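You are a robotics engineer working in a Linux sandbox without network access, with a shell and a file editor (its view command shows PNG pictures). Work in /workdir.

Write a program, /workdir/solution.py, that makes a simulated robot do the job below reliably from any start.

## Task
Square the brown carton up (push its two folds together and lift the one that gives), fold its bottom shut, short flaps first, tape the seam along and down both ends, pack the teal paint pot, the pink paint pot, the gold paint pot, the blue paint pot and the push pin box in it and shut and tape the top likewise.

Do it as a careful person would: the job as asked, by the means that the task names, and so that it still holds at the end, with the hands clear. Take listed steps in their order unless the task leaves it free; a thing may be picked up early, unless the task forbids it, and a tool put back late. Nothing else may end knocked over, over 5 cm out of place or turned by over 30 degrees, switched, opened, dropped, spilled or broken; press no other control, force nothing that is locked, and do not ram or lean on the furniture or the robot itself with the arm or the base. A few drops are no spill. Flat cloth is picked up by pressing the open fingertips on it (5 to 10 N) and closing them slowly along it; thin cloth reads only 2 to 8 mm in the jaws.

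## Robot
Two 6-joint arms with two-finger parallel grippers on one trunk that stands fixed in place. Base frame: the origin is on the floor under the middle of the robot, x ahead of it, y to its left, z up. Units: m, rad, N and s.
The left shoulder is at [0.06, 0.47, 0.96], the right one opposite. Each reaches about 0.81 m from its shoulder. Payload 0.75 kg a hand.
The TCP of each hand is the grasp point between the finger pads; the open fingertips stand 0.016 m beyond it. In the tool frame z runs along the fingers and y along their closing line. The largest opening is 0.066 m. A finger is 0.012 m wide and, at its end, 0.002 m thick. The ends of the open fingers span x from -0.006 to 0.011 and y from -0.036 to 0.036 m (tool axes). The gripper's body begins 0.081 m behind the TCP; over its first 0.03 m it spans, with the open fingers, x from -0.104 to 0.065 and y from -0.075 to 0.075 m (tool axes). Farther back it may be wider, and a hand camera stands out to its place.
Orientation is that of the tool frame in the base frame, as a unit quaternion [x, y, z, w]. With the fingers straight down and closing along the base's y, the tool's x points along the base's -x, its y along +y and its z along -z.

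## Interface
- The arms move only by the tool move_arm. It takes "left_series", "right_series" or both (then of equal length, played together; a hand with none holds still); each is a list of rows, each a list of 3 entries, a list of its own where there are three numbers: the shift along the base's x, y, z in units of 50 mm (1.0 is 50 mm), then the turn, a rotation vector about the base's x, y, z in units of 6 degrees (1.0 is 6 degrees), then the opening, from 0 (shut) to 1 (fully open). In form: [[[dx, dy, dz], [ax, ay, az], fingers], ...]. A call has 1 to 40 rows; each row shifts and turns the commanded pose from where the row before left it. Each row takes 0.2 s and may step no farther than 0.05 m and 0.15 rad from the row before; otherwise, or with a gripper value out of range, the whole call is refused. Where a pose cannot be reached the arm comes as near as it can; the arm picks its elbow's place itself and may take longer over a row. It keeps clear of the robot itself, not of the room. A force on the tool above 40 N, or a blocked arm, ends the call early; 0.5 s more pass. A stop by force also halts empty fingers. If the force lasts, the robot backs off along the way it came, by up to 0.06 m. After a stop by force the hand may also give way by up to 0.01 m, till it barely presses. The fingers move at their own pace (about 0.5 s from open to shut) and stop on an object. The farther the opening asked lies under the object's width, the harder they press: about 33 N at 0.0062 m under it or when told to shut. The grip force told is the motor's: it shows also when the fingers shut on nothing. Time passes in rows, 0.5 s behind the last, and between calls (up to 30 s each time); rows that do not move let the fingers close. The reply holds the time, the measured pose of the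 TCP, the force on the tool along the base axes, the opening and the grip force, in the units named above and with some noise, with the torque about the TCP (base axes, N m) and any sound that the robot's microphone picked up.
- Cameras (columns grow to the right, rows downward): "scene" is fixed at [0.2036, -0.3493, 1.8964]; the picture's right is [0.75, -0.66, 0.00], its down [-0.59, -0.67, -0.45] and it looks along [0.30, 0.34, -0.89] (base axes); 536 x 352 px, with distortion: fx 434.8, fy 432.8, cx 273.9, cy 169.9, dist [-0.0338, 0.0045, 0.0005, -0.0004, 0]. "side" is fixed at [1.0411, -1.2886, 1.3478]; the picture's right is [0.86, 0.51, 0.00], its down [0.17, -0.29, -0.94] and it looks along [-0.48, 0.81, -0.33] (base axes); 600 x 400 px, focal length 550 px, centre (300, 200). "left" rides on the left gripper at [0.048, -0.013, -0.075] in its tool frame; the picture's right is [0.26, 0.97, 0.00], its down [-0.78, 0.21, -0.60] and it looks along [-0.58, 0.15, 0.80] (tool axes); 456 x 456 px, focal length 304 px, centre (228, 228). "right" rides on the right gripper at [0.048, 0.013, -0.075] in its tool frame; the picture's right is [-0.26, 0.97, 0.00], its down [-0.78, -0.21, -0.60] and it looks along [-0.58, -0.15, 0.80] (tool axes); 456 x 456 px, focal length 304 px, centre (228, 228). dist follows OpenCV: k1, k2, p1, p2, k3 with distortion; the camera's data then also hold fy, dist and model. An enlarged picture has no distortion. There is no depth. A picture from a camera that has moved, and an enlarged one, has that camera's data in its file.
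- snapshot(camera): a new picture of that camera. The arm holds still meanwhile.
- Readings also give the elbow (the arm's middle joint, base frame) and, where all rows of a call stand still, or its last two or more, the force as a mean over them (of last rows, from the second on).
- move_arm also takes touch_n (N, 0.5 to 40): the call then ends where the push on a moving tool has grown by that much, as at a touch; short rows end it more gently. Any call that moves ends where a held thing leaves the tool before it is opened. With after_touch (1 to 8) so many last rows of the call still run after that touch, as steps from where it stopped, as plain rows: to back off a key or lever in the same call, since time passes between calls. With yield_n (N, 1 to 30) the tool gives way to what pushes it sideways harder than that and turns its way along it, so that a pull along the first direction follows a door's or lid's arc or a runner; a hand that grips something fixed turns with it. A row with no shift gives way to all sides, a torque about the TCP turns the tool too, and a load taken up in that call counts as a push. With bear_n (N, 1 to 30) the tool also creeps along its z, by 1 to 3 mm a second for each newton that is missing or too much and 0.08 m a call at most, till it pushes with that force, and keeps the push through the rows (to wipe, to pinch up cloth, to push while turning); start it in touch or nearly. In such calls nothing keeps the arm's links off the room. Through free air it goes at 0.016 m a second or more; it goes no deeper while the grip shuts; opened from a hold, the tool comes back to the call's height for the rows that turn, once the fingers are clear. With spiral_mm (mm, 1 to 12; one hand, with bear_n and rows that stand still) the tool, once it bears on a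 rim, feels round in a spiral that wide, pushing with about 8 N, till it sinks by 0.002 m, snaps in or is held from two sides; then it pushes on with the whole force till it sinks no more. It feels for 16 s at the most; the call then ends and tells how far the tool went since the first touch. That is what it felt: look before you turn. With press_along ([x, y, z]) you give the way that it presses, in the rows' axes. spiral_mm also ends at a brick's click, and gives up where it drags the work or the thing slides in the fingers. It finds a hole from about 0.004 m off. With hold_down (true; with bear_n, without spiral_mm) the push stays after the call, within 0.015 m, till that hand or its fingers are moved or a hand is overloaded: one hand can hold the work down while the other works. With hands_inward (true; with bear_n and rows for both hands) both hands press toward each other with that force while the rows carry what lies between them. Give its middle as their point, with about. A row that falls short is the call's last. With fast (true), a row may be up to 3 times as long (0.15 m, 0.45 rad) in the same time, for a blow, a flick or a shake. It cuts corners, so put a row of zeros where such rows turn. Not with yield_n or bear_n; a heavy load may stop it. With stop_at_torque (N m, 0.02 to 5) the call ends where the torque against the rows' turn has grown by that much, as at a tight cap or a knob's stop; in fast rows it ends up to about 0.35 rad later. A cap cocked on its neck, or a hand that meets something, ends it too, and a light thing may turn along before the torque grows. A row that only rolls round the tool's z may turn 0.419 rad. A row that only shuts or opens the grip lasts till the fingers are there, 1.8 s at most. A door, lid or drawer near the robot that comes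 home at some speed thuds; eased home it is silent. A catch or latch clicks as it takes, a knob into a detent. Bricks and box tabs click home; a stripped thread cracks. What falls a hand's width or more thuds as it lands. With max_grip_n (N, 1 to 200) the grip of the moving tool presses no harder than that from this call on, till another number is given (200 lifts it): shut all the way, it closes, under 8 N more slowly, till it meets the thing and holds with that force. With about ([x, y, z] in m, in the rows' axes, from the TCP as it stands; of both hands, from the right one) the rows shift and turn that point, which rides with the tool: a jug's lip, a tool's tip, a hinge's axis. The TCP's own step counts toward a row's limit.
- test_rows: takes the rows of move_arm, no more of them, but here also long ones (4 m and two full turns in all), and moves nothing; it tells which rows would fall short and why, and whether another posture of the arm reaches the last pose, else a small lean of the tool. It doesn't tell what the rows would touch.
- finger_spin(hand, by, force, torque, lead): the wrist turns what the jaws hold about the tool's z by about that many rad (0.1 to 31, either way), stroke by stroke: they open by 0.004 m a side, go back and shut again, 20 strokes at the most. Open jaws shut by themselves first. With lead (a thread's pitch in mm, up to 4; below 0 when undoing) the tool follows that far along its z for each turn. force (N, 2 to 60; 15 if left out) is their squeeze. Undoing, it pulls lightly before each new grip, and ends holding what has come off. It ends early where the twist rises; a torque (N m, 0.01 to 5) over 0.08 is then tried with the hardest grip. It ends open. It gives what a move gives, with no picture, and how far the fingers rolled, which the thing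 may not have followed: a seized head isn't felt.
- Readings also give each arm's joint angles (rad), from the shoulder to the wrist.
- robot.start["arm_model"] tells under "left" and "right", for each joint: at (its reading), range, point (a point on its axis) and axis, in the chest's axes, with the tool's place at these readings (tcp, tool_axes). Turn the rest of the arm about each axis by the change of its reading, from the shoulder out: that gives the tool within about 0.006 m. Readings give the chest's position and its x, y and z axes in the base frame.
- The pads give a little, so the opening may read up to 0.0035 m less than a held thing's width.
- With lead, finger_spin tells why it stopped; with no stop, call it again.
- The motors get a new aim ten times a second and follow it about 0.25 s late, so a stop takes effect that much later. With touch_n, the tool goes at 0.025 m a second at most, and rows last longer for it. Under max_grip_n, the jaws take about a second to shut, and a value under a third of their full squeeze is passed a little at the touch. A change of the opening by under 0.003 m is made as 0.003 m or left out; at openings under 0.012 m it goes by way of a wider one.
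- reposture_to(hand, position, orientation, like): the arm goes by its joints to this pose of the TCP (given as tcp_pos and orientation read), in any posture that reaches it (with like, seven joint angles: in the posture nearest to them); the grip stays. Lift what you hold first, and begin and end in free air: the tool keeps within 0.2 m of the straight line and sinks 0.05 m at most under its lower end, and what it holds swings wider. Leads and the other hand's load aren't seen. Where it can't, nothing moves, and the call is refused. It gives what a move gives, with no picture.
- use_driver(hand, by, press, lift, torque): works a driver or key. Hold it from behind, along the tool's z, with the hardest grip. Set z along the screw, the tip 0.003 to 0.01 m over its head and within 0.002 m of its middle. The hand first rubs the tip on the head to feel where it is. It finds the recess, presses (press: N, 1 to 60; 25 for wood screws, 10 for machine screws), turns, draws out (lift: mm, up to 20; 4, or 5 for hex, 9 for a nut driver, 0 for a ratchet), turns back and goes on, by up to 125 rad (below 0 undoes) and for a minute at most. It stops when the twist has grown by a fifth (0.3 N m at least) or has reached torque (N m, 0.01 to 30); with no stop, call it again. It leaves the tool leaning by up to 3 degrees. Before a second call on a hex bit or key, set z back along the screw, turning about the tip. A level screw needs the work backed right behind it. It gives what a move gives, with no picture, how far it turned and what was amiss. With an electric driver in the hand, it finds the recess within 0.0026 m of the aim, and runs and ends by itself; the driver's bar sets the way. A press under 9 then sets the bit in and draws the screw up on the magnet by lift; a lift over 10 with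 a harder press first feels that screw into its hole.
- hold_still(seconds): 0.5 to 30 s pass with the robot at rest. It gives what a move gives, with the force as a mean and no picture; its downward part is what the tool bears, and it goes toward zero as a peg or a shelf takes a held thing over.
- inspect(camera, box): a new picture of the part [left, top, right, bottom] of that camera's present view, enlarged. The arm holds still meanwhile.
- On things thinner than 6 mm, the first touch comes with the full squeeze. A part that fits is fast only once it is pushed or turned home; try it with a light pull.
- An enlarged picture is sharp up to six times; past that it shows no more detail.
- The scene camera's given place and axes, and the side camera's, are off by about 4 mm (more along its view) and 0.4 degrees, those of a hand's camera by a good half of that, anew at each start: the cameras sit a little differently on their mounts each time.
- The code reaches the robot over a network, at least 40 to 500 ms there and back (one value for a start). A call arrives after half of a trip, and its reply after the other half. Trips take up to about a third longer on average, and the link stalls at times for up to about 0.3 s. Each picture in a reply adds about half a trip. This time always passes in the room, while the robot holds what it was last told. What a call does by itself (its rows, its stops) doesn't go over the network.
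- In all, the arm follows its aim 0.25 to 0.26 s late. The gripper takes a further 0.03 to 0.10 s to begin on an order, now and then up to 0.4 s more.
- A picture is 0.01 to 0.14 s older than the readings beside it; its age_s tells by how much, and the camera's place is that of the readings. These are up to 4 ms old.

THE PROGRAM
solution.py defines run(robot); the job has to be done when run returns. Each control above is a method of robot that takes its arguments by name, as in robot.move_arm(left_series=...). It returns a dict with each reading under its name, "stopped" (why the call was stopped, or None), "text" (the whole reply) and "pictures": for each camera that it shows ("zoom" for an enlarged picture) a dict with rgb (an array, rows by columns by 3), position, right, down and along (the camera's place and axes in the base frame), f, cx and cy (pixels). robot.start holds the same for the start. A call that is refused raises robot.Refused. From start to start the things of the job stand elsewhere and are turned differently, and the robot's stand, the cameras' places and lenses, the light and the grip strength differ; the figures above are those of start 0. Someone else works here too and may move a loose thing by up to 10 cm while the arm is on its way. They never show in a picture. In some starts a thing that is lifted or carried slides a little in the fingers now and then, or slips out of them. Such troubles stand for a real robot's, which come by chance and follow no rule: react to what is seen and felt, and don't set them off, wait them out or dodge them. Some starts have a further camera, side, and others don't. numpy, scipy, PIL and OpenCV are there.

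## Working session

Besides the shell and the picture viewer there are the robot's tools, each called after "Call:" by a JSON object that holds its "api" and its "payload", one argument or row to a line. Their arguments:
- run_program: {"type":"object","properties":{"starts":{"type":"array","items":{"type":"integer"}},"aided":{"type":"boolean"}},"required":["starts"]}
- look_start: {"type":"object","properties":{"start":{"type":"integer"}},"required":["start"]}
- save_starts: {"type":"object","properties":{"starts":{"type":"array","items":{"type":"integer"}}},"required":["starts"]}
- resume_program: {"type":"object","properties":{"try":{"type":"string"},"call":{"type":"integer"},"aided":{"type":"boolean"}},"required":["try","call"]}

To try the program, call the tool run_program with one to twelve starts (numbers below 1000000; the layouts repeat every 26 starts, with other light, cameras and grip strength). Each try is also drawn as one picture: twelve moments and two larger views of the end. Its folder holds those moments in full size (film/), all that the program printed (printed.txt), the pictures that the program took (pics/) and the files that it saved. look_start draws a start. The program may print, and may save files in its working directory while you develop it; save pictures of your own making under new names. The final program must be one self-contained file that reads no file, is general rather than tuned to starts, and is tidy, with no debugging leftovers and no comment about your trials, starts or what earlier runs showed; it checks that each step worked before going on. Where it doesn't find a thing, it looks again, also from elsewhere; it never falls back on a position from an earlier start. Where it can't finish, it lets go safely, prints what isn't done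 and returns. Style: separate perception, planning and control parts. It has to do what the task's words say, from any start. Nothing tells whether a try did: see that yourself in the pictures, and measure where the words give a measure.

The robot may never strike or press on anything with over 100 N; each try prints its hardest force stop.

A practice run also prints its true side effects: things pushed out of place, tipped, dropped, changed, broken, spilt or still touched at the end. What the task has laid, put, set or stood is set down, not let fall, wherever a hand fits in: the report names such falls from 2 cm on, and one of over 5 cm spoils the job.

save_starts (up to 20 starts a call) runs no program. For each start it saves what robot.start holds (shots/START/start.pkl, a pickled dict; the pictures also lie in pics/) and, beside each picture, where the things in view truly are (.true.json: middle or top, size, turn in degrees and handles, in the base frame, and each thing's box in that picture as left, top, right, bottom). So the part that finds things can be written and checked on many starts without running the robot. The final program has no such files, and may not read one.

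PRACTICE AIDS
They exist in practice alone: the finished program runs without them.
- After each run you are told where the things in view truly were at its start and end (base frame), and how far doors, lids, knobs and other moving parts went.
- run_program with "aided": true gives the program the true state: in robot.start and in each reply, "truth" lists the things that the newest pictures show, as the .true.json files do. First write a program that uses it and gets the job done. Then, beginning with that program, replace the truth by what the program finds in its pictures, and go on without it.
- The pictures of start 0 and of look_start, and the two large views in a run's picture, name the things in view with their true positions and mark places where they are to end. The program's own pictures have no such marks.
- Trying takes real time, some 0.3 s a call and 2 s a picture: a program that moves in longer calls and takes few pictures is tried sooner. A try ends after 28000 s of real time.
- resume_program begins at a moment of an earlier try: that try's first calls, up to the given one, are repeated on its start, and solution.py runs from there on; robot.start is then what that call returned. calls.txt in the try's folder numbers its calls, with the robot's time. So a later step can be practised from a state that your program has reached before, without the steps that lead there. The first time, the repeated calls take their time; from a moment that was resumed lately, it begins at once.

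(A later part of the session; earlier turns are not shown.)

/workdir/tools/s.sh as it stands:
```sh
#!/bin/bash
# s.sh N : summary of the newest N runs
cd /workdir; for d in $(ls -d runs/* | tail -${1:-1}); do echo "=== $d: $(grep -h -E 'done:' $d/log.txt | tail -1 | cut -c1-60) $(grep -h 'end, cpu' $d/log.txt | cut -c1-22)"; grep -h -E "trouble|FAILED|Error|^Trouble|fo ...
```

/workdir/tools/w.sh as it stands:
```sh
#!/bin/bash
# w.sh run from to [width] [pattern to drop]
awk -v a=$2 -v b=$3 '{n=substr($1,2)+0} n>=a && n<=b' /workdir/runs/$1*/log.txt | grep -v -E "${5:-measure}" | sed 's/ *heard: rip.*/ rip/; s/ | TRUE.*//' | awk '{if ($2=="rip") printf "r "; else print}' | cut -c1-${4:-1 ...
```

Call:
{"api": "run_program", "payload": {
  "starts": [166,167,170,182,183,184,185,186,187,188,189,190],
  "aided": true
}}

```text
start 166: the program ran to its end; ended at 1914 s after 1049 calls; force stops 0; side effects: none; picture: runs/164_start166/film.png
truly, at the start (base frame, m): brown carton middle [0.408, 0.011, 0.742], turned -97.0 degrees; teal paint pot middle [0.546, 0.214, 0.76], turned -110.0 degrees; brown carton inside top [0.367, 0.016, 0.818], turned -97.0 degrees; pink paint pot middle [0.649, 0.245, 0.76], turned -65.0 degrees; gold paint pot middle [0.518, -0.315, 0.76], turned -121.0 degrees; blue paint pot middle [0.67, -0.34, 0.76], turned -121.0 degrees; push pin box middle [0.367, 0.255, 0.757], turned -108.0 degrees; brown carton left bottom flap middle [0.33, 0.051, 0.748], turned to 0.0 degrees (shut 90.0, open 0.0); brown carton left wall middle [0.412, 0.041, 0.748], turned to 2.0 degrees (shut 90.0, open 0.0); brown carton back bottom flap middle [0.304, -0.127, 0.751], turned to 0.0 degrees (shut 90.0, open 0.0); brown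 carton front bottom flap middle [0.323, 0.022, 0.742], turned to 0.0 degrees (shut 90.0, open 0.0); brown carton right bottom flap middle [0.304, -0.158, 0.744], turned to -0.0 degrees (shut 90.0, open 0.0); brown carton left top flap middle [0.494, 0.03, 0.748], turned to 0.0 degrees (shut 90.0, open 0.0); brown carton back wall middle [0.389, -0.138, 0.751], turned to 178.0 degrees (shut 90.0, open 0.0); brown carton right wall middle [0.386, -0.168, 0.744], turned to 2.0 degrees (shut 90.0, open 0.0); brown carton front top flap middle [0.494, 0.0, 0.742], turned to 0.0 degrees (shut 90.0, open 0.0)
truly, at the end (base frame, m): brown carton middle [0.373, -0.12, 0.79], turned 147.0 degrees; teal paint pot middle [0.33, -0.044, 0.767], turned 8.0 degrees; brown carton inside top [0.415, -0.056, 0.748], turned 147.0 degrees; pink paint pot middle [0.461, -0.127, 0.767], turned -166.0 degrees; gold paint pot middle [0.497, -0.07, 0.767], turned -152.0 degrees; blue paint pot middle [0.363, 0.011, 0.767], turned -38.0 degrees; push pin box middle [0.406, -0.065, 0.764], turned 15.0 degrees; red tape gun middle [0.463, -0.458, 0.769], turned 19.0 degrees
truly, parts that move: brown carton left bottom flap turns from 90 (shut) to 0 (open) degrees: 0 at the start, -0.4 to 137.7 on the way, 89.7 at the end; brown carton left wall turns from 90 (shut) to 0 (open) degrees: 2 at the start, 2 to 135 on the way, 89.2 at the end; brown carton back bottom flap turns from 90 (shut) to 0 (open) degrees: 0 at the start, -9.1 to 90.3 on the way, 90 at the end; brown carton front bottom flap turns from 90 (shut) to 0 (open) degrees: 0 at the start, -3.8 to 90.3 on the way, 90 at the end; brown carton right bottom flap turns from 90 (shut) to 0 (open) degrees: -0 at the start, -0.5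 to 136.9 on the way, 89.7 at the end; brown carton left top flap turns from 90 (shut) to 0 (open) degrees: 0 at the start, -1.3 to 128.8 on the way, 89.8 at the end; brown carton back wall turns from 90 (shut) to 0 (open) degrees: 178 at the start, 45 to 178 on the way, 90.8 at the end; brown carton right wall turns from 90 (shut) to 0 (open) degrees: 2 at the start, 2 to 135 on the way, 89.2 at the end

start 167: the program ran to its end; ended at 1727 s after 1066 calls; force stops 0; side effects: none; picture: runs/164_start167/film.png
truly, at the start (base frame, m): brown carton middle [0.475, 0.103, 0.742], turned -114.0 degrees; teal paint pot middle [0.639, 0.226, 0.76], turned -95.0 degrees; brown carton inside top [0.437, 0.12, 0.818], turned -114.0 degrees; pink paint pot middle [0.696, 0.321, 0.76], turned -73.0 degrees; gold paint pot middle [0.643, -0.222, 0.76], turned -96.0 degrees; blue paint pot middle [0.589, -0.3, 0.76], turned -108.0 degrees; push pin box middle [0.5, 0.282, 0.757], turned -117.0 degrees; brown carton left bottom flap middle [0.412, 0.164, 0.748], turned to 0.0 degrees (shut 90.0, open 0.0); brown carton right bottom flap middle [0.327, -0.028, 0.744], turned to -0.0 degrees (shut 90.0, open 0.0); brown carton back bottom flap middle [0.336, 0.001, 0.751], turned to 0.0 degrees (shut 90.0, open 0.0); brown carton back wall middle [0.415, -0.034, 0.751], turned to 178.0 degrees (shut 90.0, open 0.0); brown carton front bottom flap middle [0.396, 0.138, 0.742], turned to 0.0 degrees (shut 90.0, open 0.0); brown carton left wall middle [0.487, 0.131, 0.748], turned to 2.0 degrees (shut 90.0, open 0.0); brown carton back top flap middle [0.494, -0.069, 0.751], turned to 0.0 degrees (shut 90.0, open 0.0); brown carton left top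 flap middle [0.563, 0.098, 0.748], turned to 0.0 degrees (shut 90.0, open 0.0); brown carton front top flap middle [0.554, 0.068, 0.742], turned to 0.0 degrees (shut 90.0, open 0.0)
truly, at the end (base frame, m): brown carton middle [0.384, -0.128, 0.79], turned 149.0 degrees; teal paint pot middle [0.338, -0.049, 0.767], turned 54.0 degrees; brown carton inside top [0.423, -0.062, 0.748], turned 149.0 degrees; pink paint pot middle [0.472, -0.131, 0.767], turned -157.0 degrees; gold paint pot middle [0.509, -0.067, 0.767], turned -149.0 degrees; blue paint pot middle [0.372, 0.013, 0.767], turned -72.0 degrees; push pin box middle [0.412, -0.073, 0.764], turned -161.0 degrees; red tape gun middle [0.486, -0.434, 0.769], turned 19.0 degrees
truly, parts that move: brown carton left bottom flap turns from 90 (shut) to 0 (open) degrees: 0 at the start, 0 to 137.8 on the way, 89.7 at the end; brown carton right bottom flap turns from 90 (shut) to 0 (open) degrees: -0 at the start, -0.5 to 137.5 on the way, 89.7 at the end; brown carton back bottom flap turns from 90 (shut) to 0 (open) degrees: 0 at the start, -11.5 to 90.3 on the way, 90 at the end; brown carton back wall turns from 90 (shut) to 0 (open) degrees: 178 at the start, 45 to 178 on the way, 91.7 at the end; brown carton front bottom flap turns from 90 (shut) to 0 (open) degrees: 0 at the start, -4 to 90.3 on the way, 90 at the end; brown carton left wall turns from 90 (shut) to 0 (open) degrees: 2 at the start, 2 to 135 on the way, 88.3 at the end; brown carton back top flap turns from 90 (shut) to 0 (open) degrees: 0 at the start, -40.8 to 90.3 on the way, 90.3 at the end; brown carton left top flap turns from 90 (shut) to 0 (open) degrees: 0 at the start, -1.3 to 126 on the way, 90 at the end

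start 170: the program ran to its end; ended at 1896 s after 980 calls; force stops 0; side effects: none; picture: runs/164_start170/film.png
truly, at the start (base frame, m): brown carton middle [0.43, 0.025, 0.742], turned -90.0 degrees; teal paint pot middle [0.59, 0.215, 0.76], turned -79.0 degrees; brown carton inside top [0.388, 0.025, 0.818], turned -90.0 degrees; pink paint pot middle [0.57, 0.3, 0.76], turned -76.0 degrees; gold paint pot middle [0.605, -0.285, 0.76], turned -99.0 degrees; blue paint pot middle [0.62, -0.37, 0.76], turned -103.0 degrees; push pin box middle [0.45, 0.28, 0.757], turned -87.0 degrees; brown carton left bottom flap middle [0.348, 0.055, 0.748], turned to 0.0 degrees (shut 90.0, open 0.0); brown carton front bottom flap middle [0.344, 0.025, 0.742], turned to 0.0 degrees (shut 90.0, open 0.0); brown carton left wall middle [0.43, 0.055, 0.748], turned to 2.0 degrees (shut 90.0, open 0.0); brown carton left top flap middle [0.512, 0.055, 0.748], turned to 0.0 degrees (shut 90.0, open 0.0); brown carton front top flap middle [0.516, 0.025, 0.742], turned to 0.0 degrees (shut 90.0, open 0.0); brown carton back bottom flap middle [0.344, -0.125, 0.751], turned to 0.0 degrees (shut 90.0, open 0.0); brown carton back wall middle [0.43, -0.125, 0.751], turned to 178.0 degrees (shut 90.0, open 0.0); red tape gun middle [0.442, -0.421, 0.769], turned 10.0 degrees
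truly, at the end (base frame, m): brown carton middle [0.38, -0.119, 0.79], turned 147.0 degrees; teal paint pot middle [0.334, -0.044, 0.767], turned 17.0 degrees; brown carton inside top [0.421, -0.055, 0.748], turned 147.0 degrees; pink paint pot middle [0.468, -0.125, 0.767], turned 156.0 degrees; gold paint pot middle [0.373, 0.02, 0.767], turned -89.0 degrees; blue paint pot middle [0.508, -0.063, 0.767], turned -126.0 degrees; push pin box middle [0.412, -0.06, 0.764], turned -165.0 degrees; red tape gun middle [0.454, -0.422, 0.769], turned 24.0 degrees
truly, parts that move: brown carton left bottom flap turns from 90 (shut) to 0 (open) degrees: 0 at the start, 0 to 138.1 on the way, 89.7 at the end; brown carton front bottom flap turns from 90 (shut) to 0 (open) degrees: 0 at the start, -3.5 to 90.3 on the way, 90 at the end; brown carton left wall turns from 90 (shut) to 0 (open) degrees: 2 at the start, 2 to 135 on the way, 89.1 at the end; brown carton left top flap turns from 90 (shut) to 0 (open) degrees: 0 at the start, -1.3 to 130.1 on the way, 89.9 at the end; brown carton front top flap turns from 90 (shut) to 0 (open) degrees: 0 at the start, -41.8 to 90.3 on the way, 90.2 at the end; brown carton back bottom flap turns from 90 (shut) to 0 (open) degrees: 0 at the start, -9.6 to 90.3 on the way, 90 at the end; brown carton back wall turns from 90 (shut) to 0 (open) degrees: 178 at the start, 45 to 178 on the way, 90.9 at the end; brown carton back top flap turns from 90 (shut) to 0 (open) degrees: 0 at the start, -46.5 to 90.3 on the way, 90.3 at the end

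start 182: the program ran to its end; ended at 1892 s after 1007 calls; force stops 0; side effects: none; picture: runs/164_start182/film.png
truly, at the start (base frame, m): brown carton middle [0.417, 0.004, 0.742], turned -87.0 degrees; teal paint pot middle [0.517, 0.235, 0.76], turned -48.0 degrees; brown carton inside top [0.375, 0.002, 0.818], turned -87.0 degrees; pink paint pot middle [0.573, 0.396, 0.76], turned -60.0 degrees; gold paint pot middle [0.695, -0.201, 0.76], turned -109.0 degrees; blue paint pot middle [0.707, -0.292, 0.76], turned -93.0 degrees; push pin box middle [0.477, 0.344, 0.757], turned -54.0 degrees; red tape gun middle [0.432, -0.408, 0.769], turned 11.0 degrees; brown carton left bottom flap middle [0.334, 0.03, 0.748], turned to 0.0 degrees (shut 90.0, open 0.0); brown carton left wall middle [0.416, 0.034, 0.748], turned to 2.0 degrees (shut 90.0, open 0.0); brown carton left top flap middle [0.498, 0.038, 0.748], turned to 0.0 degrees (shut 90.0, open 0.0); brown carton front bottom flap middle [0.331, 0.0, 0.742], turned to 0.0 degrees (shut 90.0, open 0.0); brown carton front top flap middle [0.504, 0.008, 0.742], turned to 0.0 degrees (shut 90.0, open 0.0)
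truly, at the end (base frame, m): brown carton middle [0.389, -0.122, 0.79], turned 149.0 degrees; teal paint pot middle [0.341, -0.045, 0.767], turned 66.0 degrees; brown carton inside top [0.428, -0.056, 0.748], turned 149.0 degrees; pink paint pot middle [0.478, -0.125, 0.767], turned -176.0 degrees; gold paint pot middle [0.375, 0.016, 0.767], turned -37.0 degrees; blue paint pot middle [0.511, -0.067, 0.767], turned -83.0 degrees; push pin box middle [0.419, -0.064, 0.764], turned 17.0 degrees; red tape gun middle [0.429, -0.417, 0.769], turned 23.0 degrees
truly, parts that move: brown carton left bottom flap turns from 90 (shut) to 0 (open) degrees: 0 at the start, -0.5 to 137.5 on the way, 89.7 at the end; brown carton left wall turns from 90 (shut) to 0 (open) degrees: 2 at the start, 2 to 133.9 on the way, 88.2 at the end; brown carton left top flap turns from 90 (shut) to 0 (open) degrees: 0 at the start, -1.3 to 128.8 on the way, 90 at the end; brown carton front bottom flap turns from 90 (shut) to 0 (open) degrees: 0 at the start, -1.7 to 90.3 on the way, 90 at the end; brown carton front top flap turns from 90 (shut) to 0 (open) degrees: 0 at the start, -46.2 to 90.3 on the way, 90.2 at the end; brown carton back bottom flap turns from 90 (shut) to 0 (open) degrees: 0 at the start, -8.6 to 90.3 on the way, 90 at the end; brown carton back wall turns from 90 (shut) to 0 (open) degrees: 178 at the start, 46.1 to 178 on the way, 91.8 at the end; brown carton back top flap turns from 90 (shut) to 0 (open) degrees: 0 at the start, -46.8 to 90.3 on the way, 90.3 at the end

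start 183: the program ran to its end; ended at 1698 s after 987 calls; force stops 0; side effects: none; picture: runs/164_start183/film.png
truly, at the start (base frame, m): brown carton middle [0.448, 0.084, 0.742], turned -84.0 degrees; teal paint pot middle [0.639, 0.237, 0.76], turned -64.0 degrees; brown carton inside top [0.406, 0.079, 0.818], turned -84.0 degrees; pink paint pot middle [0.718, 0.362, 0.76], turned -105.0 degrees; gold paint pot middle [0.565, -0.28, 0.76], turned -73.0 degrees; blue paint pot middle [0.672, -0.277, 0.76], turned -100.0 degrees; push pin box middle [0.477, 0.373, 0.757], turned -91.0 degrees; brown carton left wall middle [0.445, 0.113, 0.748], turned to 2.0 degrees (shut 90.0, open 0.0); brown carton left bottom flap middle [0.363, 0.105, 0.748], turned to 0.0 degrees (shut 90.0, open 0.0); brown carton left top flap middle [0.527, 0.122, 0.748], turned to 0.0 degrees (shut 90.0, open 0.0); brown carton front bottom flap middle [0.362, 0.075, 0.742], turned to 0.0 degrees (shut 90.0, open 0.0); brown carton front top flap middle [0.534, 0.092, 0.742], turned to 0.0 degrees (shut 90.0, open 0.0); brown carton back wall middle [0.464, -0.066, 0.751], turned to 178.0 degrees (shut 90.0, open 0.0); brown carton back bottom flap middle [0.378, -0.074, 0.751], turned to 0.0 degrees (shut 90.0, open 0.0); brown carton back top flap middle [0.55, -0.057, 0.751], turned to 0.0 degrees (shut 90.0, open 0.0); brown carton right wall middle [0.467, -0.096, 0.744], turned to 2.0 degrees (shut 90.0, open 0.0)
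truly, at the end (base frame, m): brown carton middle [0.39, -0.121, 0.79], turned 151.0 degrees; teal paint pot middle [0.34, -0.045, 0.767], turned 88.0 degrees; brown carton inside top [0.428, -0.054, 0.748], turned 151.0 degrees; pink paint pot middle [0.48, -0.117, 0.767], turned -173.0 degrees; gold paint pot middle [0.511, -0.059, 0.767], turned -35.0 degrees; blue paint pot middle [0.371, 0.016, 0.767], turned -28.0 degrees; push pin box middle [0.417, -0.059, 0.764], turned -161.0 degrees
truly, parts that move: brown carton left wall turns from 90 (shut) to 0 (open) degrees: 2 at the start, 2 to 133.2 on the way, 88.1 at the end; brown carton left bottom flap turns from 90 (shut) to 0 (open) degrees: 0 at the start, -0.8 to 136.9 on the way, 89.7 at the end; brown carton left top flap turns from 90 (shut) to 0 (open) degrees: 0 at the start, -1.3 to 126.8 on the way, 89.9 at the end; brown carton front bottom flap turns from 90 (shut) to 0 (open) degrees: 0 at the start, -2.9 to 90.3 on the way, 90 at the end; brown carton front top flap turns from 90 (shut) to 0 (open) degrees: 0 at the start, -46.5 to 90.3 on the way, 90.2 at the end; brown carton back wall turns from 90 (shut) to 0 (open) degrees: 178 at the start, 46.8 to 178 on the way, 91.9 at the end; brown carton back bottom flap turns from 90 (shut) to 0 (open) degrees: 0 at the start, -5.2 to 90.3 on the way, 90 at the end; brown carton back top flap turns from 90 (shut) to 0 (open) degrees: 0 at the start, -46.2 to 90.3 on the way, 90.2 at the end

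start 184: the program ran to its end; ended at 1039 s after 607 calls; force stops 0; side effects: none; picture: runs/164_start184/film.png
truly, at the start (base frame, m): brown carton middle [0.451, 0.098, 0.742], turned -80.0 degrees; teal paint pot middle [0.703, 0.213, 0.76], turned -116.0 degrees; brown carton inside top [0.409, 0.091, 0.818], turned -80.0 degrees; pink paint pot middle [0.598, 0.367, 0.76], turned -60.0 degrees; gold paint pot middle [0.68, -0.13, 0.76], turned -95.0 degrees; blue paint pot middle [0.653, -0.288, 0.76], turned -70.0 degrees; push pin box middle [0.525, 0.275, 0.757], turned -87.0 degrees; brown carton back bottom flap middle [0.392, -0.065, 0.751], turned to 0.0 degrees (shut 90.0, open 0.0); brown carton right bottom flap middle [0.401, -0.094, 0.744], turned to -0.0 degrees (shut 90.0, open 0.0); brown carton left bottom flap middle [0.364, 0.113, 0.748], turned to 0.0 degrees (shut 90.0, open 0.0); brown carton left wall middle [0.445, 0.128, 0.748], turned to 2.0 degrees (shut 90.0, open 0.0); brown carton front bottom flap middle [0.366, 0.083, 0.742], turned to 0.0 degrees (shut 90.0, open 0.0); brown carton back wall middle [0.477, -0.05, 0.751], turned to 178.0 degrees (shut 90.0, open 0.0); brown carton right wall middle [0.482, -0.079, 0.744], turned to 2.0 degrees (shut 90.0, open 0.0); brown carton left top flap middle [0.526, 0.142, 0.748], turned to 0.0 degrees (shut 90.0, open 0.0); brown carton front top flap middle [0.536, 0.113, 0.742], turned to 0.0 degrees (shut 90.0, open 0.0)
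truly, at the end (base frame, m): brown carton middle [0.396, -0.076, 0.79], turned -179.0 degrees; teal paint pot middle [0.473, -0.034, 0.767], turned 134.0 degrees; brown carton inside top [0.395, 0.001, 0.748], turned -179.0 degrees; pink paint pot middle [0.315, -0.036, 0.767], turned 137.0 degrees; gold paint pot middle [0.68, -0.13, 0.76], turned -95.0 degrees; blue paint pot middle [0.653, -0.288, 0.76], turned -70.0 degrees; push pin box middle [0.501, 0.406, 0.757], turned -52.0 degrees
truly, parts that move: brown carton back bottom flap turns from 90 (shut) to 0 (open) degrees: 0 at the start, -11.9 to 90.3 on the way, 90 at the end; brown carton right bottom flap turns from 90 (shut) to 0 (open) degrees: -0 at the start, -0 to 137.2 on the way, 89.7 at the end; brown carton left bottom flap turns from 90 (shut) to 0 (open) degrees: 0 at the start, 0 to 137.3 on the way, 89.7 at the end; brown carton left wall turns from 90 (shut) to 0 (open) degrees: 2 at the start, 2 to 135 on the way, 89 at the end; brown carton front bottom flap turns from 90 (shut) to 0 (open) degrees: 0 at the start, -3.4 to 90.3 on the way, 90 at the end; brown carton back wall turns from 90 (shut) to 0 (open) degrees: 178 at the start, 45 to 178 on the way, 91 at the end; brown carton right wall turns from 90 (shut) to 0 (open) degrees: 2 at the start, 2 to 135 on the way, 89 at the end; brown carton left top flap turns from 90 (shut) to 0 (open) degrees: 0 at the start, -1.3 to 0 on the way, -0.9 at the end

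start 185: the program ran to its end; ended at 2108 s after 1235 calls; force stops 0; side effects: none; picture: runs/164_start185/film.png
truly, at the start (base frame, m): brown carton middle [0.438, 0.123, 0.742], turned -117.0 degrees; teal paint pot middle [0.613, 0.225, 0.76], turned -90.0 degrees; brown carton inside top [0.401, 0.143, 0.818], turned -117.0 degrees; pink paint pot middle [0.617, 0.343, 0.76], turned -94.0 degrees; gold paint pot middle [0.48, -0.281, 0.76], turned -126.0 degrees; blue paint pot middle [0.655, -0.269, 0.76], turned -120.0 degrees; push pin box middle [0.441, 0.373, 0.757], turned -86.0 degrees; brown carton back wall middle [0.369, -0.01, 0.751], turned to 178.0 degrees (shut 90.0, open 0.0); brown carton back top flap middle [0.446, -0.05, 0.751], turned to 0.0 degrees (shut 90.0, open 0.0); brown carton right bottom flap middle [0.282, 0.001, 0.744], turned to -0.0 degrees (shut 90.0, open 0.0); brown carton back bottom flap middle [0.293, 0.029, 0.751], turned to 0.0 degrees (shut 90.0, open 0.0); brown carton left bottom flap middle [0.378, 0.188, 0.748], turned to 0.0 degrees (shut 90.0, open 0.0); brown carton front bottom flap middle [0.361, 0.163, 0.742], turned to 0.0 degrees (shut 90.0, open 0.0); brown carton left wall middle [0.452, 0.15, 0.748], turned to 2.0 degrees (shut 90.0, open 0.0); brown carton front top flap middle [0.515, 0.084, 0.742], turned to 0.0 degrees (shut 90.0, open 0.0); brown carton left top flap middle [0.525, 0.112, 0.748], turned to 0.0 degrees (shut 90.0, open 0.0)
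truly, at the end (base frame, m): brown carton middle [0.379, -0.119, 0.79], turned 150.0 degrees; teal paint pot middle [0.33, -0.044, 0.767], turned 24.0 degrees; brown carton inside top [0.418, -0.053, 0.748], turned 150.0 degrees; pink paint pot middle [0.467, -0.12, 0.767], turned 153.0 degrees; gold paint pot middle [0.502, -0.058, 0.767], turned -166.0 degrees; blue paint pot middle [0.364, 0.02, 0.767], turned -56.0 degrees; push pin box middle [0.408, -0.059, 0.764], turned -162.0 degrees; red tape gun middle [0.511, -0.422, 0.769], turned 14.0 degrees
truly, parts that move: brown carton back wall turns from 90 (shut) to 0 (open) degrees: 178 at the start, 48.8 to 178 on the way, 91.9 at the end; brown carton back top flap turns from 90 (shut) to 0 (open) degrees: 0 at the start, -46.7 to 90.3 on the way, 90.3 at the end; brown carton right bottom flap turns from 90 (shut) to 0 (open) degrees: -0 at the start, -0.8 to 137.7 on the way, 89.7 at the end; brown carton back bottom flap turns from 90 (shut) to 0 (open) degrees: 0 at the start, -11.2 to 90.4 on the way, 90 at the end; brown carton left bottom flap turns from 90 (shut) to 0 (open) degrees: 0 at the start, -0.1 to 139 on the way, 89.7 at the end; brown carton front bottom flap turns from 90 (shut) to 0 (open) degrees: 0 at the start, -2.2 to 90.3 on the way, 90 at the end; brown carton left wall turns from 90 (shut) to 0 (open) degrees: 2 at the start, 2 to 131.2 on the way, 88.1 at the end; brown carton front top flap turns from 90 (shut) to 0 (open) degrees: 0 at the start, -46.5 to 90.3 on the way, 90.2 at the end

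start 186: the program ran to its end; ended at 2071 s after 999 calls; force stops 0; side effects: none; picture: runs/164_start186/film.png
truly, at the start (base frame, m): brown carton middle [0.463, 0.092, 0.742], turned -93.0 degrees; teal paint pot middle [0.59, 0.215, 0.76], turned -79.0 degrees; brown carton inside top [0.421, 0.095, 0.818], turned -93.0 degrees; pink paint pot middle [0.61, 0.322, 0.76], turned -102.0 degrees; gold paint pot middle [0.499, -0.312, 0.76], turned -84.0 degrees; blue paint pot middle [0.743, -0.344, 0.76], turned -105.0 degrees; push pin box middle [0.463, 0.29, 0.757], turned -90.0 degrees; brown carton left bottom flap middle [0.382, 0.127, 0.748], turned to 0.0 degrees (shut 90.0, open 0.0); brown carton front bottom flap middle [0.377, 0.097, 0.742], turned to 0.0 degrees (shut 90.0, open 0.0); brown carton left wall middle [0.464, 0.123, 0.748], turned to 2.0 degrees (shut 90.0, open 0.0); brown carton back bottom flap middle [0.369, -0.053, 0.751], turned to 0.0 degrees (shut 90.0, open 0.0); brown carton right bottom flap middle [0.372, -0.083, 0.744], turned to -0.0 degrees (shut 90.0, open 0.0); brown carton left top flap middle [0.547, 0.118, 0.748], turned to 0.0 degrees (shut 90.0, open 0.0); brown carton front top flap middle [0.549, 0.088, 0.742], turned to 0.0 degrees (shut 90.0, open 0.0); brown carton back wall middle [0.455, -0.057, 0.751], turned to 178.0 degrees (shut 90.0, open 0.0); brown carton right wall middle [0.454, -0.088, 0.744], turned to 2.0 degrees (shut 90.0, open 0.0)
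truly, at the end (base frame, m): brown carton middle [0.386, -0.125, 0.79], turned 148.0 degrees; teal paint pot middle [0.339, -0.05, 0.767], turned 26.0 degrees; brown carton inside top [0.427, -0.06, 0.748], turned 148.0 degrees; pink paint pot middle [0.474, -0.134, 0.767], turned 161.0 degrees; gold paint pot middle [0.511, -0.072, 0.767], turned -139.0 degrees; blue paint pot middle [0.376, 0.009, 0.767], turned -32.0 degrees; push pin box middle [0.419, -0.07, 0.764], turned 15.0 degrees; red tape gun middle [0.503, -0.474, 0.769], turned 14.0 degrees
truly, parts that move: brown carton left bottom flap turns from 90 (shut) to 0 (open) degrees: 0 at the start, -0.3 to 137.2 on the way, 89.7 at the end; brown carton front bottom flap turns from 90 (shut) to 0 (open) degrees: 0 at the start, -2.9 to 90.3 on the way, 90 at the end; brown carton left wall turns from 90 (shut) to 0 (open) degrees: 2 at the start, 2 to 135 on the way, 89.2 at the end; brown carton back bottom flap turns from 90 (shut) to 0 (open) degrees: 0 at the start, -8.7 to 90.3 on the way, 90 at the end; brown carton right bottom flap turns from 90 (shut) to 0 (open) degrees: -0 at the start, -1.6 to 136.8 on the way, 89.7 at the end; brown carton left top flap turns from 90 (shut) to 0 (open) degrees: 0 at the start, -1.3 to 124 on the way, 90 at the end; brown carton front top flap turns from 90 (shut) to 0 (open) degrees: 0 at the start, -46.6 to 90.3 on the way, 90 at the end; brown carton back wall turns from 90 (shut) to 0 (open) degrees: 178 at the start, 45 to 178 on the way, 90.8 at the end

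start 187: the program ran to its end; ended at 361 s after 208 calls; force stops 0; side effects: none; picture: runs/164_start187/film.png
truly, at the start (base frame, m): brown carton middle [0.475, 0.01, 0.742], turned -105.0 degrees; teal paint pot middle [0.555, 0.215, 0.76], turned -73.0 degrees; brown carton inside top [0.434, 0.021, 0.818], turned -105.0 degrees; pink paint pot middle [0.674, 0.346, 0.76], turned -45.0 degrees; gold paint pot middle [0.657, -0.217, 0.76], turned -73.0 degrees; blue paint pot middle [0.7, -0.296, 0.76], turned -94.0 degrees; push pin box middle [0.381, 0.287, 0.757], turned -58.0 degrees; brown carton left bottom flap middle [0.404, 0.061, 0.748], turned to 0.0 degrees (shut 90.0, open 0.0); brown carton front bottom flap middle [0.392, 0.033, 0.742], turned to 0.0 degrees (shut 90.0, open 0.0); brown carton left wall middle [0.483, 0.039, 0.748], turned to 2.0 degrees (shut 90.0, open 0.0); brown carton left top flap middle [0.562, 0.017, 0.748], turned to 0.0 degrees (shut 90.0, open 0.0); brown carton front top flap middle [0.558, -0.013, 0.742], turned to 0.0 degrees (shut 90.0, open 0.0); brown carton back bottom flap middle [0.352, -0.111, 0.751], turned to 0.0 degrees (shut 90.0, open 0.0); brown carton back wall middle [0.435, -0.134, 0.751], turned to 178.0 degrees (shut 90.0, open 0.0); brown carton right bottom flap middle [0.348, -0.141, 0.744], turned to -0.0 degrees (shut 90.0, open 0.0); red tape gun middle [0.551, -0.427, 0.769], turned 3.0 degrees
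truly, at the end (base frame, m): brown carton middle [0.428, 0.088, 0.742], turned -94.0 degrees; teal paint pot middle [0.55, 0.379, 0.76], turned -73.0 degrees; brown carton inside top [0.386, 0.091, 0.818], turned -94.0 degrees; pink paint pot middle [0.674, 0.346, 0.76], turned -45.0 degrees; gold paint pot middle [0.657, -0.217, 0.76], turned -73.0 degrees; blue paint pot middle [0.7, -0.296, 0.76], turned -94.0 degrees; push pin box middle [0.323, 0.353, 0.757], turned -58.0 degrees; red tape gun middle [0.551, -0.427, 0.769], turned 3.0 degrees
truly, parts that move: brown carton left bottom flap turns from 90 (shut) to 0 (open) degrees: 0 at the start, 0 to 0 on the way, 0 at the end; brown carton front bottom flap turns from 90 (shut) to 0 (open) degrees: 0 at the start, 0 to 0.2 on the way, 0.2 at the end; brown carton left wall turns from 90 (shut) to 0 (open) degrees: 2 at the start, 2 to 41 on the way, 15.3 at the end; brown carton left top flap turns from 90 (shut) to 0 (open) degrees: 0 at the start, 0 to 0 on the way, 0 at the end; brown carton front top flap turns from 90 (shut) to 0 (open) degrees: 0 at the start, 0 to 0.4 on the way, 0.4 at the end; brown carton back bottom flap turns from 90 (shut) to 0 (open) degrees: 0 at the start, 0 to 0 on the way, 0 at the end; brown carton back wall turns from 90 (shut) to 0 (open) degrees: 178 at the start, 139 to 178 on the way, 164.7 at the end; brown carton right bottom flap turns from 90 (shut) to 0 (open) degrees: -0 at the start, -0 to 0.1 on the way, 0.1 at the end

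start 188: the program ran to its end; ended at 1720 s after 1017 calls; force stops 0; side effects: none; picture: runs/164_start188/film.png
truly, at the start (base frame, m): brown carton middle [0.481, -0.009, 0.742], turned -92.0 degrees; teal paint pot middle [0.594, 0.271, 0.76], turned -104.0 degrees; brown carton inside top [0.439, -0.007, 0.818], turned -92.0 degrees; pink paint pot middle [0.601, 0.401, 0.76], turned -66.0 degrees; gold paint pot middle [0.676, -0.211, 0.76], turned -90.0 degrees; blue paint pot middle [0.732, -0.319, 0.76], turned -137.0 degrees; push pin box middle [0.409, 0.262, 0.757], turned -84.0 degrees; brown carton left bottom flap middle [0.4, 0.025, 0.748], turned to 0.0 degrees (shut 90.0, open 0.0); brown carton left wall middle [0.482, 0.021, 0.748], turned to 2.0 degrees (shut 90.0, open 0.0); brown carton front bottom flap middle [0.395, -0.005, 0.742], turned to 0.0 degrees (shut 90.0, open 0.0); brown carton left top flap middle [0.565, 0.018, 0.748], turned to 0.0 degrees (shut 90.0, open 0.0); red tape gun middle [0.499, -0.398, 0.769], turned 0.0 degrees; brown carton front top flap middle [0.567, -0.012, 0.742], turned to 0.0 degrees (shut 90.0, open 0.0)
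truly, at the end (base frame, m): brown carton middle [0.391, -0.124, 0.79], turned 149.0 degrees; teal paint pot middle [0.34, -0.053, 0.767], turned 52.0 degrees; brown carton inside top [0.43, -0.058, 0.748], turned 149.0 degrees; pink paint pot middle [0.471, -0.134, 0.767], turned 179.0 degrees; gold paint pot middle [0.375, 0.012, 0.767], turned -38.0 degrees; blue paint pot middle [0.513, -0.065, 0.767], turned -111.0 degrees; push pin box middle [0.417, -0.069, 0.764], turned 4.0 degrees; red tape gun middle [0.498, -0.4, 0.769], turned -8.0 degrees
truly, parts that move: brown carton left bottom flap turns from 90 (shut) to 0 (open) degrees: 0 at the start, -0.5 to 138 on the way, 89.7 at the end; brown carton left wall turns from 90 (shut) to 0 (open) degrees: 2 at the start, 2 to 135 on the way, 88.2 at the end; brown carton front bottom flap turns from 90 (shut) to 0 (open) degrees: 0 at the start, -3 to 90.4 on the way, 90 at the end; brown carton left top flap turns from 90 (shut) to 0 (open) degrees: 0 at the start, -1.3 to 127.5 on the way, 90 at the end; brown carton front top flap turns from 90 (shut) to 0 (open) degrees: 0 at the start, -49.1 to 90.3 on the way, 90.2 at the end; brown carton back bottom flap turns from 90 (shut) to 0 (open) degrees: 0 at the start, -11.5 to 90.4 on the way, 90 at the end; brown carton back wall turns from 90 (shut) to 0 (open) degrees: 178 at the start, 45 to 178 on the way, 91.8 at the end; brown carton back top flap turns from 90 (shut) to 0 (open) degrees: 0 at the start, -46.8 to 90.3 on the way, 90.3 at the end

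start 189: the program ran to its end; ended at 2259 s after 1046 calls; force stops 0; side effects: none; picture: runs/164_start189/film.png
truly, at the start (base frame, m): brown carton middle [0.363, 0.058, 0.742], turned -65.0 degrees; teal paint pot middle [0.653, 0.152, 0.76], turned -71.0 degrees; brown carton inside top [0.325, 0.04, 0.818], turned -65.0 degrees; pink paint pot middle [0.523, 0.237, 0.76], turned -78.0 degrees; gold paint pot middle [0.421, -0.302, 0.76], turned -77.0 degrees; blue paint pot middle [0.449, -0.403, 0.76], turned -111.0 degrees; push pin box middle [0.353, 0.25, 0.757], turned -105.0 degrees; brown carton right bottom flap middle [0.365, -0.14, 0.744], turned to -0.0 degrees (shut 90.0, open 0.0); brown carton back bottom flap middle [0.349, -0.114, 0.751], turned to 0.0 degrees (shut 90.0, open 0.0); brown carton left top flap middle [0.425, 0.12, 0.748], turned to 0.0 degrees (shut 90.0, open 0.0); brown carton left wall middle [0.35, 0.085, 0.748], turned to 2.0 degrees (shut 90.0, open 0.0); brown carton right wall middle [0.44, -0.105, 0.744], turned to 2.0 degrees (shut 90.0, open 0.0); brown carton back wall middle [0.427, -0.078, 0.751], turned to 178.0 degrees (shut 90.0, open 0.0); brown carton front top flap middle [0.441, 0.095, 0.742], turned to 0.0 degrees (shut 90.0, open 0.0); brown carton left bottom flap middle [0.275, 0.05, 0.748], turned to 0.0 degrees (shut 90.0, open 0.0); brown carton right top flap middle [0.514, -0.07, 0.744], turned to -0.0 degrees (shut 90.0, open 0.0)
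truly, at the end (base frame, m): brown carton middle [0.39, -0.122, 0.79], turned 149.0 degrees; teal paint pot middle [0.345, -0.042, 0.767], turned 169.0 degrees; brown carton inside top [0.43, -0.056, 0.748], turned 149.0 degrees; pink paint pot middle [0.478, -0.128, 0.767], turned 158.0 degrees; gold paint pot middle [0.515, -0.063, 0.767], turned -129.0 degrees; blue paint pot middle [0.378, 0.017, 0.767], turned 93.0 degrees; push pin box middle [0.419, -0.063, 0.764], turned -163.0 degrees; red tape gun middle [0.439, -0.528, 0.769], turned 2.0 degrees
truly, parts that move: brown carton right bottom flap turns from 90 (shut) to 0 (open) degrees: -0 at the start, -0 to 136.9 on the way, 89.7 at the end; brown carton back bottom flap turns from 90 (shut) to 0 (open) degrees: 0 at the start, -12.2 to 90.3 on the way, 90 at the end; brown carton left top flap turns from 90 (shut) to 0 (open) degrees: 0 at the start, -1.3 to 130.1 on the way, 90 at the end; brown carton left wall turns from 90 (shut) to 0 (open) degrees: 2 at the start, 2 to 133.1 on the way, 88.2 at the end; brown carton right wall turns from 90 (shut) to 0 (open) degrees: 2 at the start, 2 to 133.1 on the way, 88.2 at the end; brown carton back wall turns from 90 (shut) to 0 (open) degrees: 178 at the start, 46.9 to 178 on the way, 91.8 at the end; brown carton front top flap turns from 90 (shut) to 0 (open) degrees: 0 at the start, -46.7 to 90.3 on the way, 90.2 at the end; brown carton left bottom flap turns from 90 (shut) to 0 (open) degrees: 0 at the start, -0.6 to 138.2 on the way, 89.7 at the end

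start 190: the program ran to its end; ended at 1754 s after 988 calls; force stops 0; side effects: none; picture: runs/164_start190/film.png
truly, at the start (base frame, m): brown carton middle [0.332, 0.063, 0.742], turned -77.0 degrees; teal paint pot middle [0.48, 0.229, 0.76], turned -52.0 degrees; brown carton inside top [0.291, 0.054, 0.818], turned -77.0 degrees; pink paint pot middle [0.498, 0.382, 0.76], turned -85.0 degrees; gold paint pot middle [0.692, -0.212, 0.76], turned -76.0 degrees; blue paint pot middle [0.683, -0.313, 0.76], turned -72.0 degrees; push pin box middle [0.267, 0.233, 0.757], turned -80.0 degrees; brown carton back bottom flap middle [0.281, -0.102, 0.751], turned to 0.0 degrees (shut 90.0, open 0.0); brown carton back wall middle [0.365, -0.083, 0.751], turned to 178.0 degrees (shut 90.0, open 0.0); brown carton back top flap middle [0.45, -0.063, 0.751], turned to 0.0 degrees (shut 90.0, open 0.0); brown carton left top flap middle [0.405, 0.111, 0.748], turned to 0.0 degrees (shut 90.0, open 0.0); brown carton left wall middle [0.325, 0.093, 0.748], turned to 2.0 degrees (shut 90.0, open 0.0); brown carton front bottom flap middle [0.248, 0.044, 0.742], turned to 0.0 degrees (shut 90.0, open 0.0); brown carton left bottom flap middle [0.245, 0.074, 0.748], turned to 0.0 degrees (shut 90.0, open 0.0); brown carton front top flap middle [0.416, 0.083, 0.742], turned to 0.0 degrees (shut 90.0, open 0.0); red tape gun middle [0.381, -0.377, 0.769], turned 8.0 degrees
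truly, at the end (base frame, m): brown carton middle [0.384, -0.125, 0.79], turned 149.0 degrees; teal paint pot middle [0.336, -0.049, 0.767], turned 134.0 degrees; brown carton inside top [0.424, -0.06, 0.748], turned 149.0 degrees; pink paint pot middle [0.473, -0.13, 0.767], turned 113.0 degrees; gold paint pot middle [0.366, 0.004, 0.767], turned -10.0 degrees; blue paint pot middle [0.508, -0.066, 0.767], turned -47.0 degrees; push pin box middle [0.413, -0.068, 0.764], turned 18.0 degrees; red tape gun middle [0.379, -0.375, 0.769], turned 22.0 degrees
truly, parts that move: brown carton back bottom flap turns from 90 (shut) to 0 (open) degrees: 0 at the start, -12 to 90.3 on the way, 90 at the end; brown carton back wall turns from 90 (shut) to 0 (open) degrees: 178 at the start, 45 to 178 on the way, 91.8 at the end; brown carton back top flap turns from 90 (shut) to 0 (open) degrees: 0 at the start, -45.8 to 90.3 on the way, 90.3 at the end; brown carton left top flap turns from 90 (shut) to 0 (open) degrees: 0 at the start, -1.3 to 126.4 on the way, 90 at the end; brown carton left wall turns from 90 (shut) to 0 (open) degrees: 2 at the start, 2 to 135 on the way, 88.2 at the end; brown carton front bottom flap turns from 90 (shut) to 0 (open) degrees: 0 at the start, -1.6 to 90.3 on the way, 90 at the end; brown carton left bottom flap turns from 90 (shut) to 0 (open) degrees: 0 at the start, -0.5 to 137 on the way, 89.7 at the end; brown carton front top flap turns from 90 (shut) to 0 (open) degrees: 0 at the start, -48.1 to 90.3 on the way, 90.2 at the end
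```

```bash
cd /workdir && tools/s.sh 12 190 8
```

```text
=== runs/164_start166: #1049 done: tidying up cpu 0 #1049 end, cpu 81.6 TR
#5 > search carton | TRUE 
#57 trouble with setting the pink paint pot aside: the pink paint pot has been moved
=== runs/164_start167: #1066 done: tidying up cpu 2 #1066 end, cpu 81.0 TR
#5 > search carton | TRUE 
=== runs/164_start170: #980 done: tidying up cpu 0 #980 end, cpu 76.6 TRU
#5 > search carton | TRUE 
=== runs/164_start182: #1007 done: tidying up cpu 0 #1007 end, cpu 78.4 TR
#5 > search carton | TRUE 
=== runs/164_start183: #987 done: tidying up cpu 0 #987 end, cpu 74.7 TRU
#5 > search carton | TRUE 
=== runs/164_start184: #491 done: turning the carton over cpu 3 #607 end, cpu 50.4 TRU
#5 > search carton | TRUE 
ValueError: cannot reshape array of size 0 into shape (12,0,newaxis,3)
=== runs/164_start185: #1235 done: tidying up cpu 0 #1235 end, cpu 111.9 T
#5 > search carton | TRUE 
#33 > search push pin box | TRUE 
#64 trouble with setting the teal paint pot aside: stopped in row 8 (left hand): the held thing left the tool; the commanded pose is now the measured one
#490 tape_holds left (np.False_, np.False_)
#496 tape_holds right (np.False_, np.True_)
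#496 trouble with taping the seam: the tape does not lie all along the seam and down both ends
#831 trouble with packing the gold paint pot: stopped in row 4 (right hand): the held thing left the tool; the commanded pose is now the measured one
=== runs/164_start186: #999 done: tidying up cpu 0 #999 end, cpu 79.2 TRU
#5 > search carton | TRUE 
=== runs/164_start187: #35 done: finding the things cpu 4 #208 end, cpu 10.8 TRU
#5 > search carton | TRUE 
#201 FAILED squaring the carton up Traceback (most recent call last):
=== runs/164_start188: #1017 done: tidying up cpu 0 #1017 end, cpu 78.6 TR
#5 > search carton | TRUE 
=== runs/164_start189: #1046 done: tidying up cpu 0 #1046 end, cpu 86.8 TR
#5 > search carton | TRUE 
#32 > search tape gun | TRUE 
=== runs/164_start190: #988 done: tidying up cpu 0 #988 end, cpu 76.7 TRU
#5 > search carton | TRUE 
```

```bash
cd /workdir && tools/w.sh 164_start187 30 210 150 "XXXX" | head -100
```

```text
#34 calibrated: 92% of 1081 edge points agree
#35 done: finding the things cpu 4
#35 == checkpoint surveyed
#37 > shift_item push pin box 
#53 > shift_item teal paint pot 
#70 > open_out 
#70 > lay_straight 
#96      span 15.4 TRUE lW=2 rW=2 [0.45, 0.096, 0.742] 0
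#101      span 5.0 TRUE lW=6 rW=6 [0.454, 0.104, 0.742] 0
#102      span 5.5 TRUE lW=15 rW=15 [0.453, 0.102, 0.742] 0
#103      span 5.8 TRUE lW=27 rW=27 [0.452, 0.101, 0.742] 0
#104      span 7.5 TRUE lW=39 rW=39 [0.452, 0.1, 0.742] 0
#110 > lay_straight 
#118      span 8.1 TRUE lW=13 rW=13 [0.452, 0.101, 0.742] 0
#123      span -8.6 TRUE lW=20 rW=20 [0.45, 0.1, 0.742] 0
#124      span -30.6 TRUE lW=38 rW=38 [0.442, 0.084, 0.743] 1
#125      span -24.9 TRUE lW=36 rW=36 [0.441, 0.085, 0.751] 5
#131 > lay_straight 
#141      span 6.2 TRUE lW=15 rW=15 [0.446, 0.098, 0.742] 0
#147      span -39.2 TRUE lW=35 rW=35 [0.436, 0.076, 0.743] 1
#148      span -44.8 TRUE lW=36 rW=36 [0.433, 0.072, 0.75] 3
#149      span -30.8 TRUE lW=24 rW=24 [0.434, 0.081, 0.763] 12
#155 > lay_straight 
#164      span 8.4 TRUE lW=15 rW=15 [0.438, 0.095, 0.742] 0
#169      span -35.8 TRUE lW=33 rW=33 [0.43, 0.074, 0.742] 0
#170      span -39.9 TRUE lW=35 rW=35 [0.429, 0.071, 0.748] 3
#171      span -29.4 TRUE lW=25 rW=25 [0.43, 0.078, 0.762] 11
#177 > lay_straight 
#187      span 8.1 TRUE lW=15 rW=15 [0.434, 0.091, 0.742] 0
#193      span -9.4 TRUE lW=22 rW=22 [0.433, 0.09, 0.742] 0
#194      span -32.8 TRUE lW=41 rW=41 [0.424, 0.073, 0.743] 1
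#195      span -23.9 TRUE lW=35 rW=35 [0.425, 0.078, 0.754] 6
#201 FAILED squaring the carton up Traceback (most recent call last):
#201 > back_off 
#208 end, cpu 10.8 TRUE 
```

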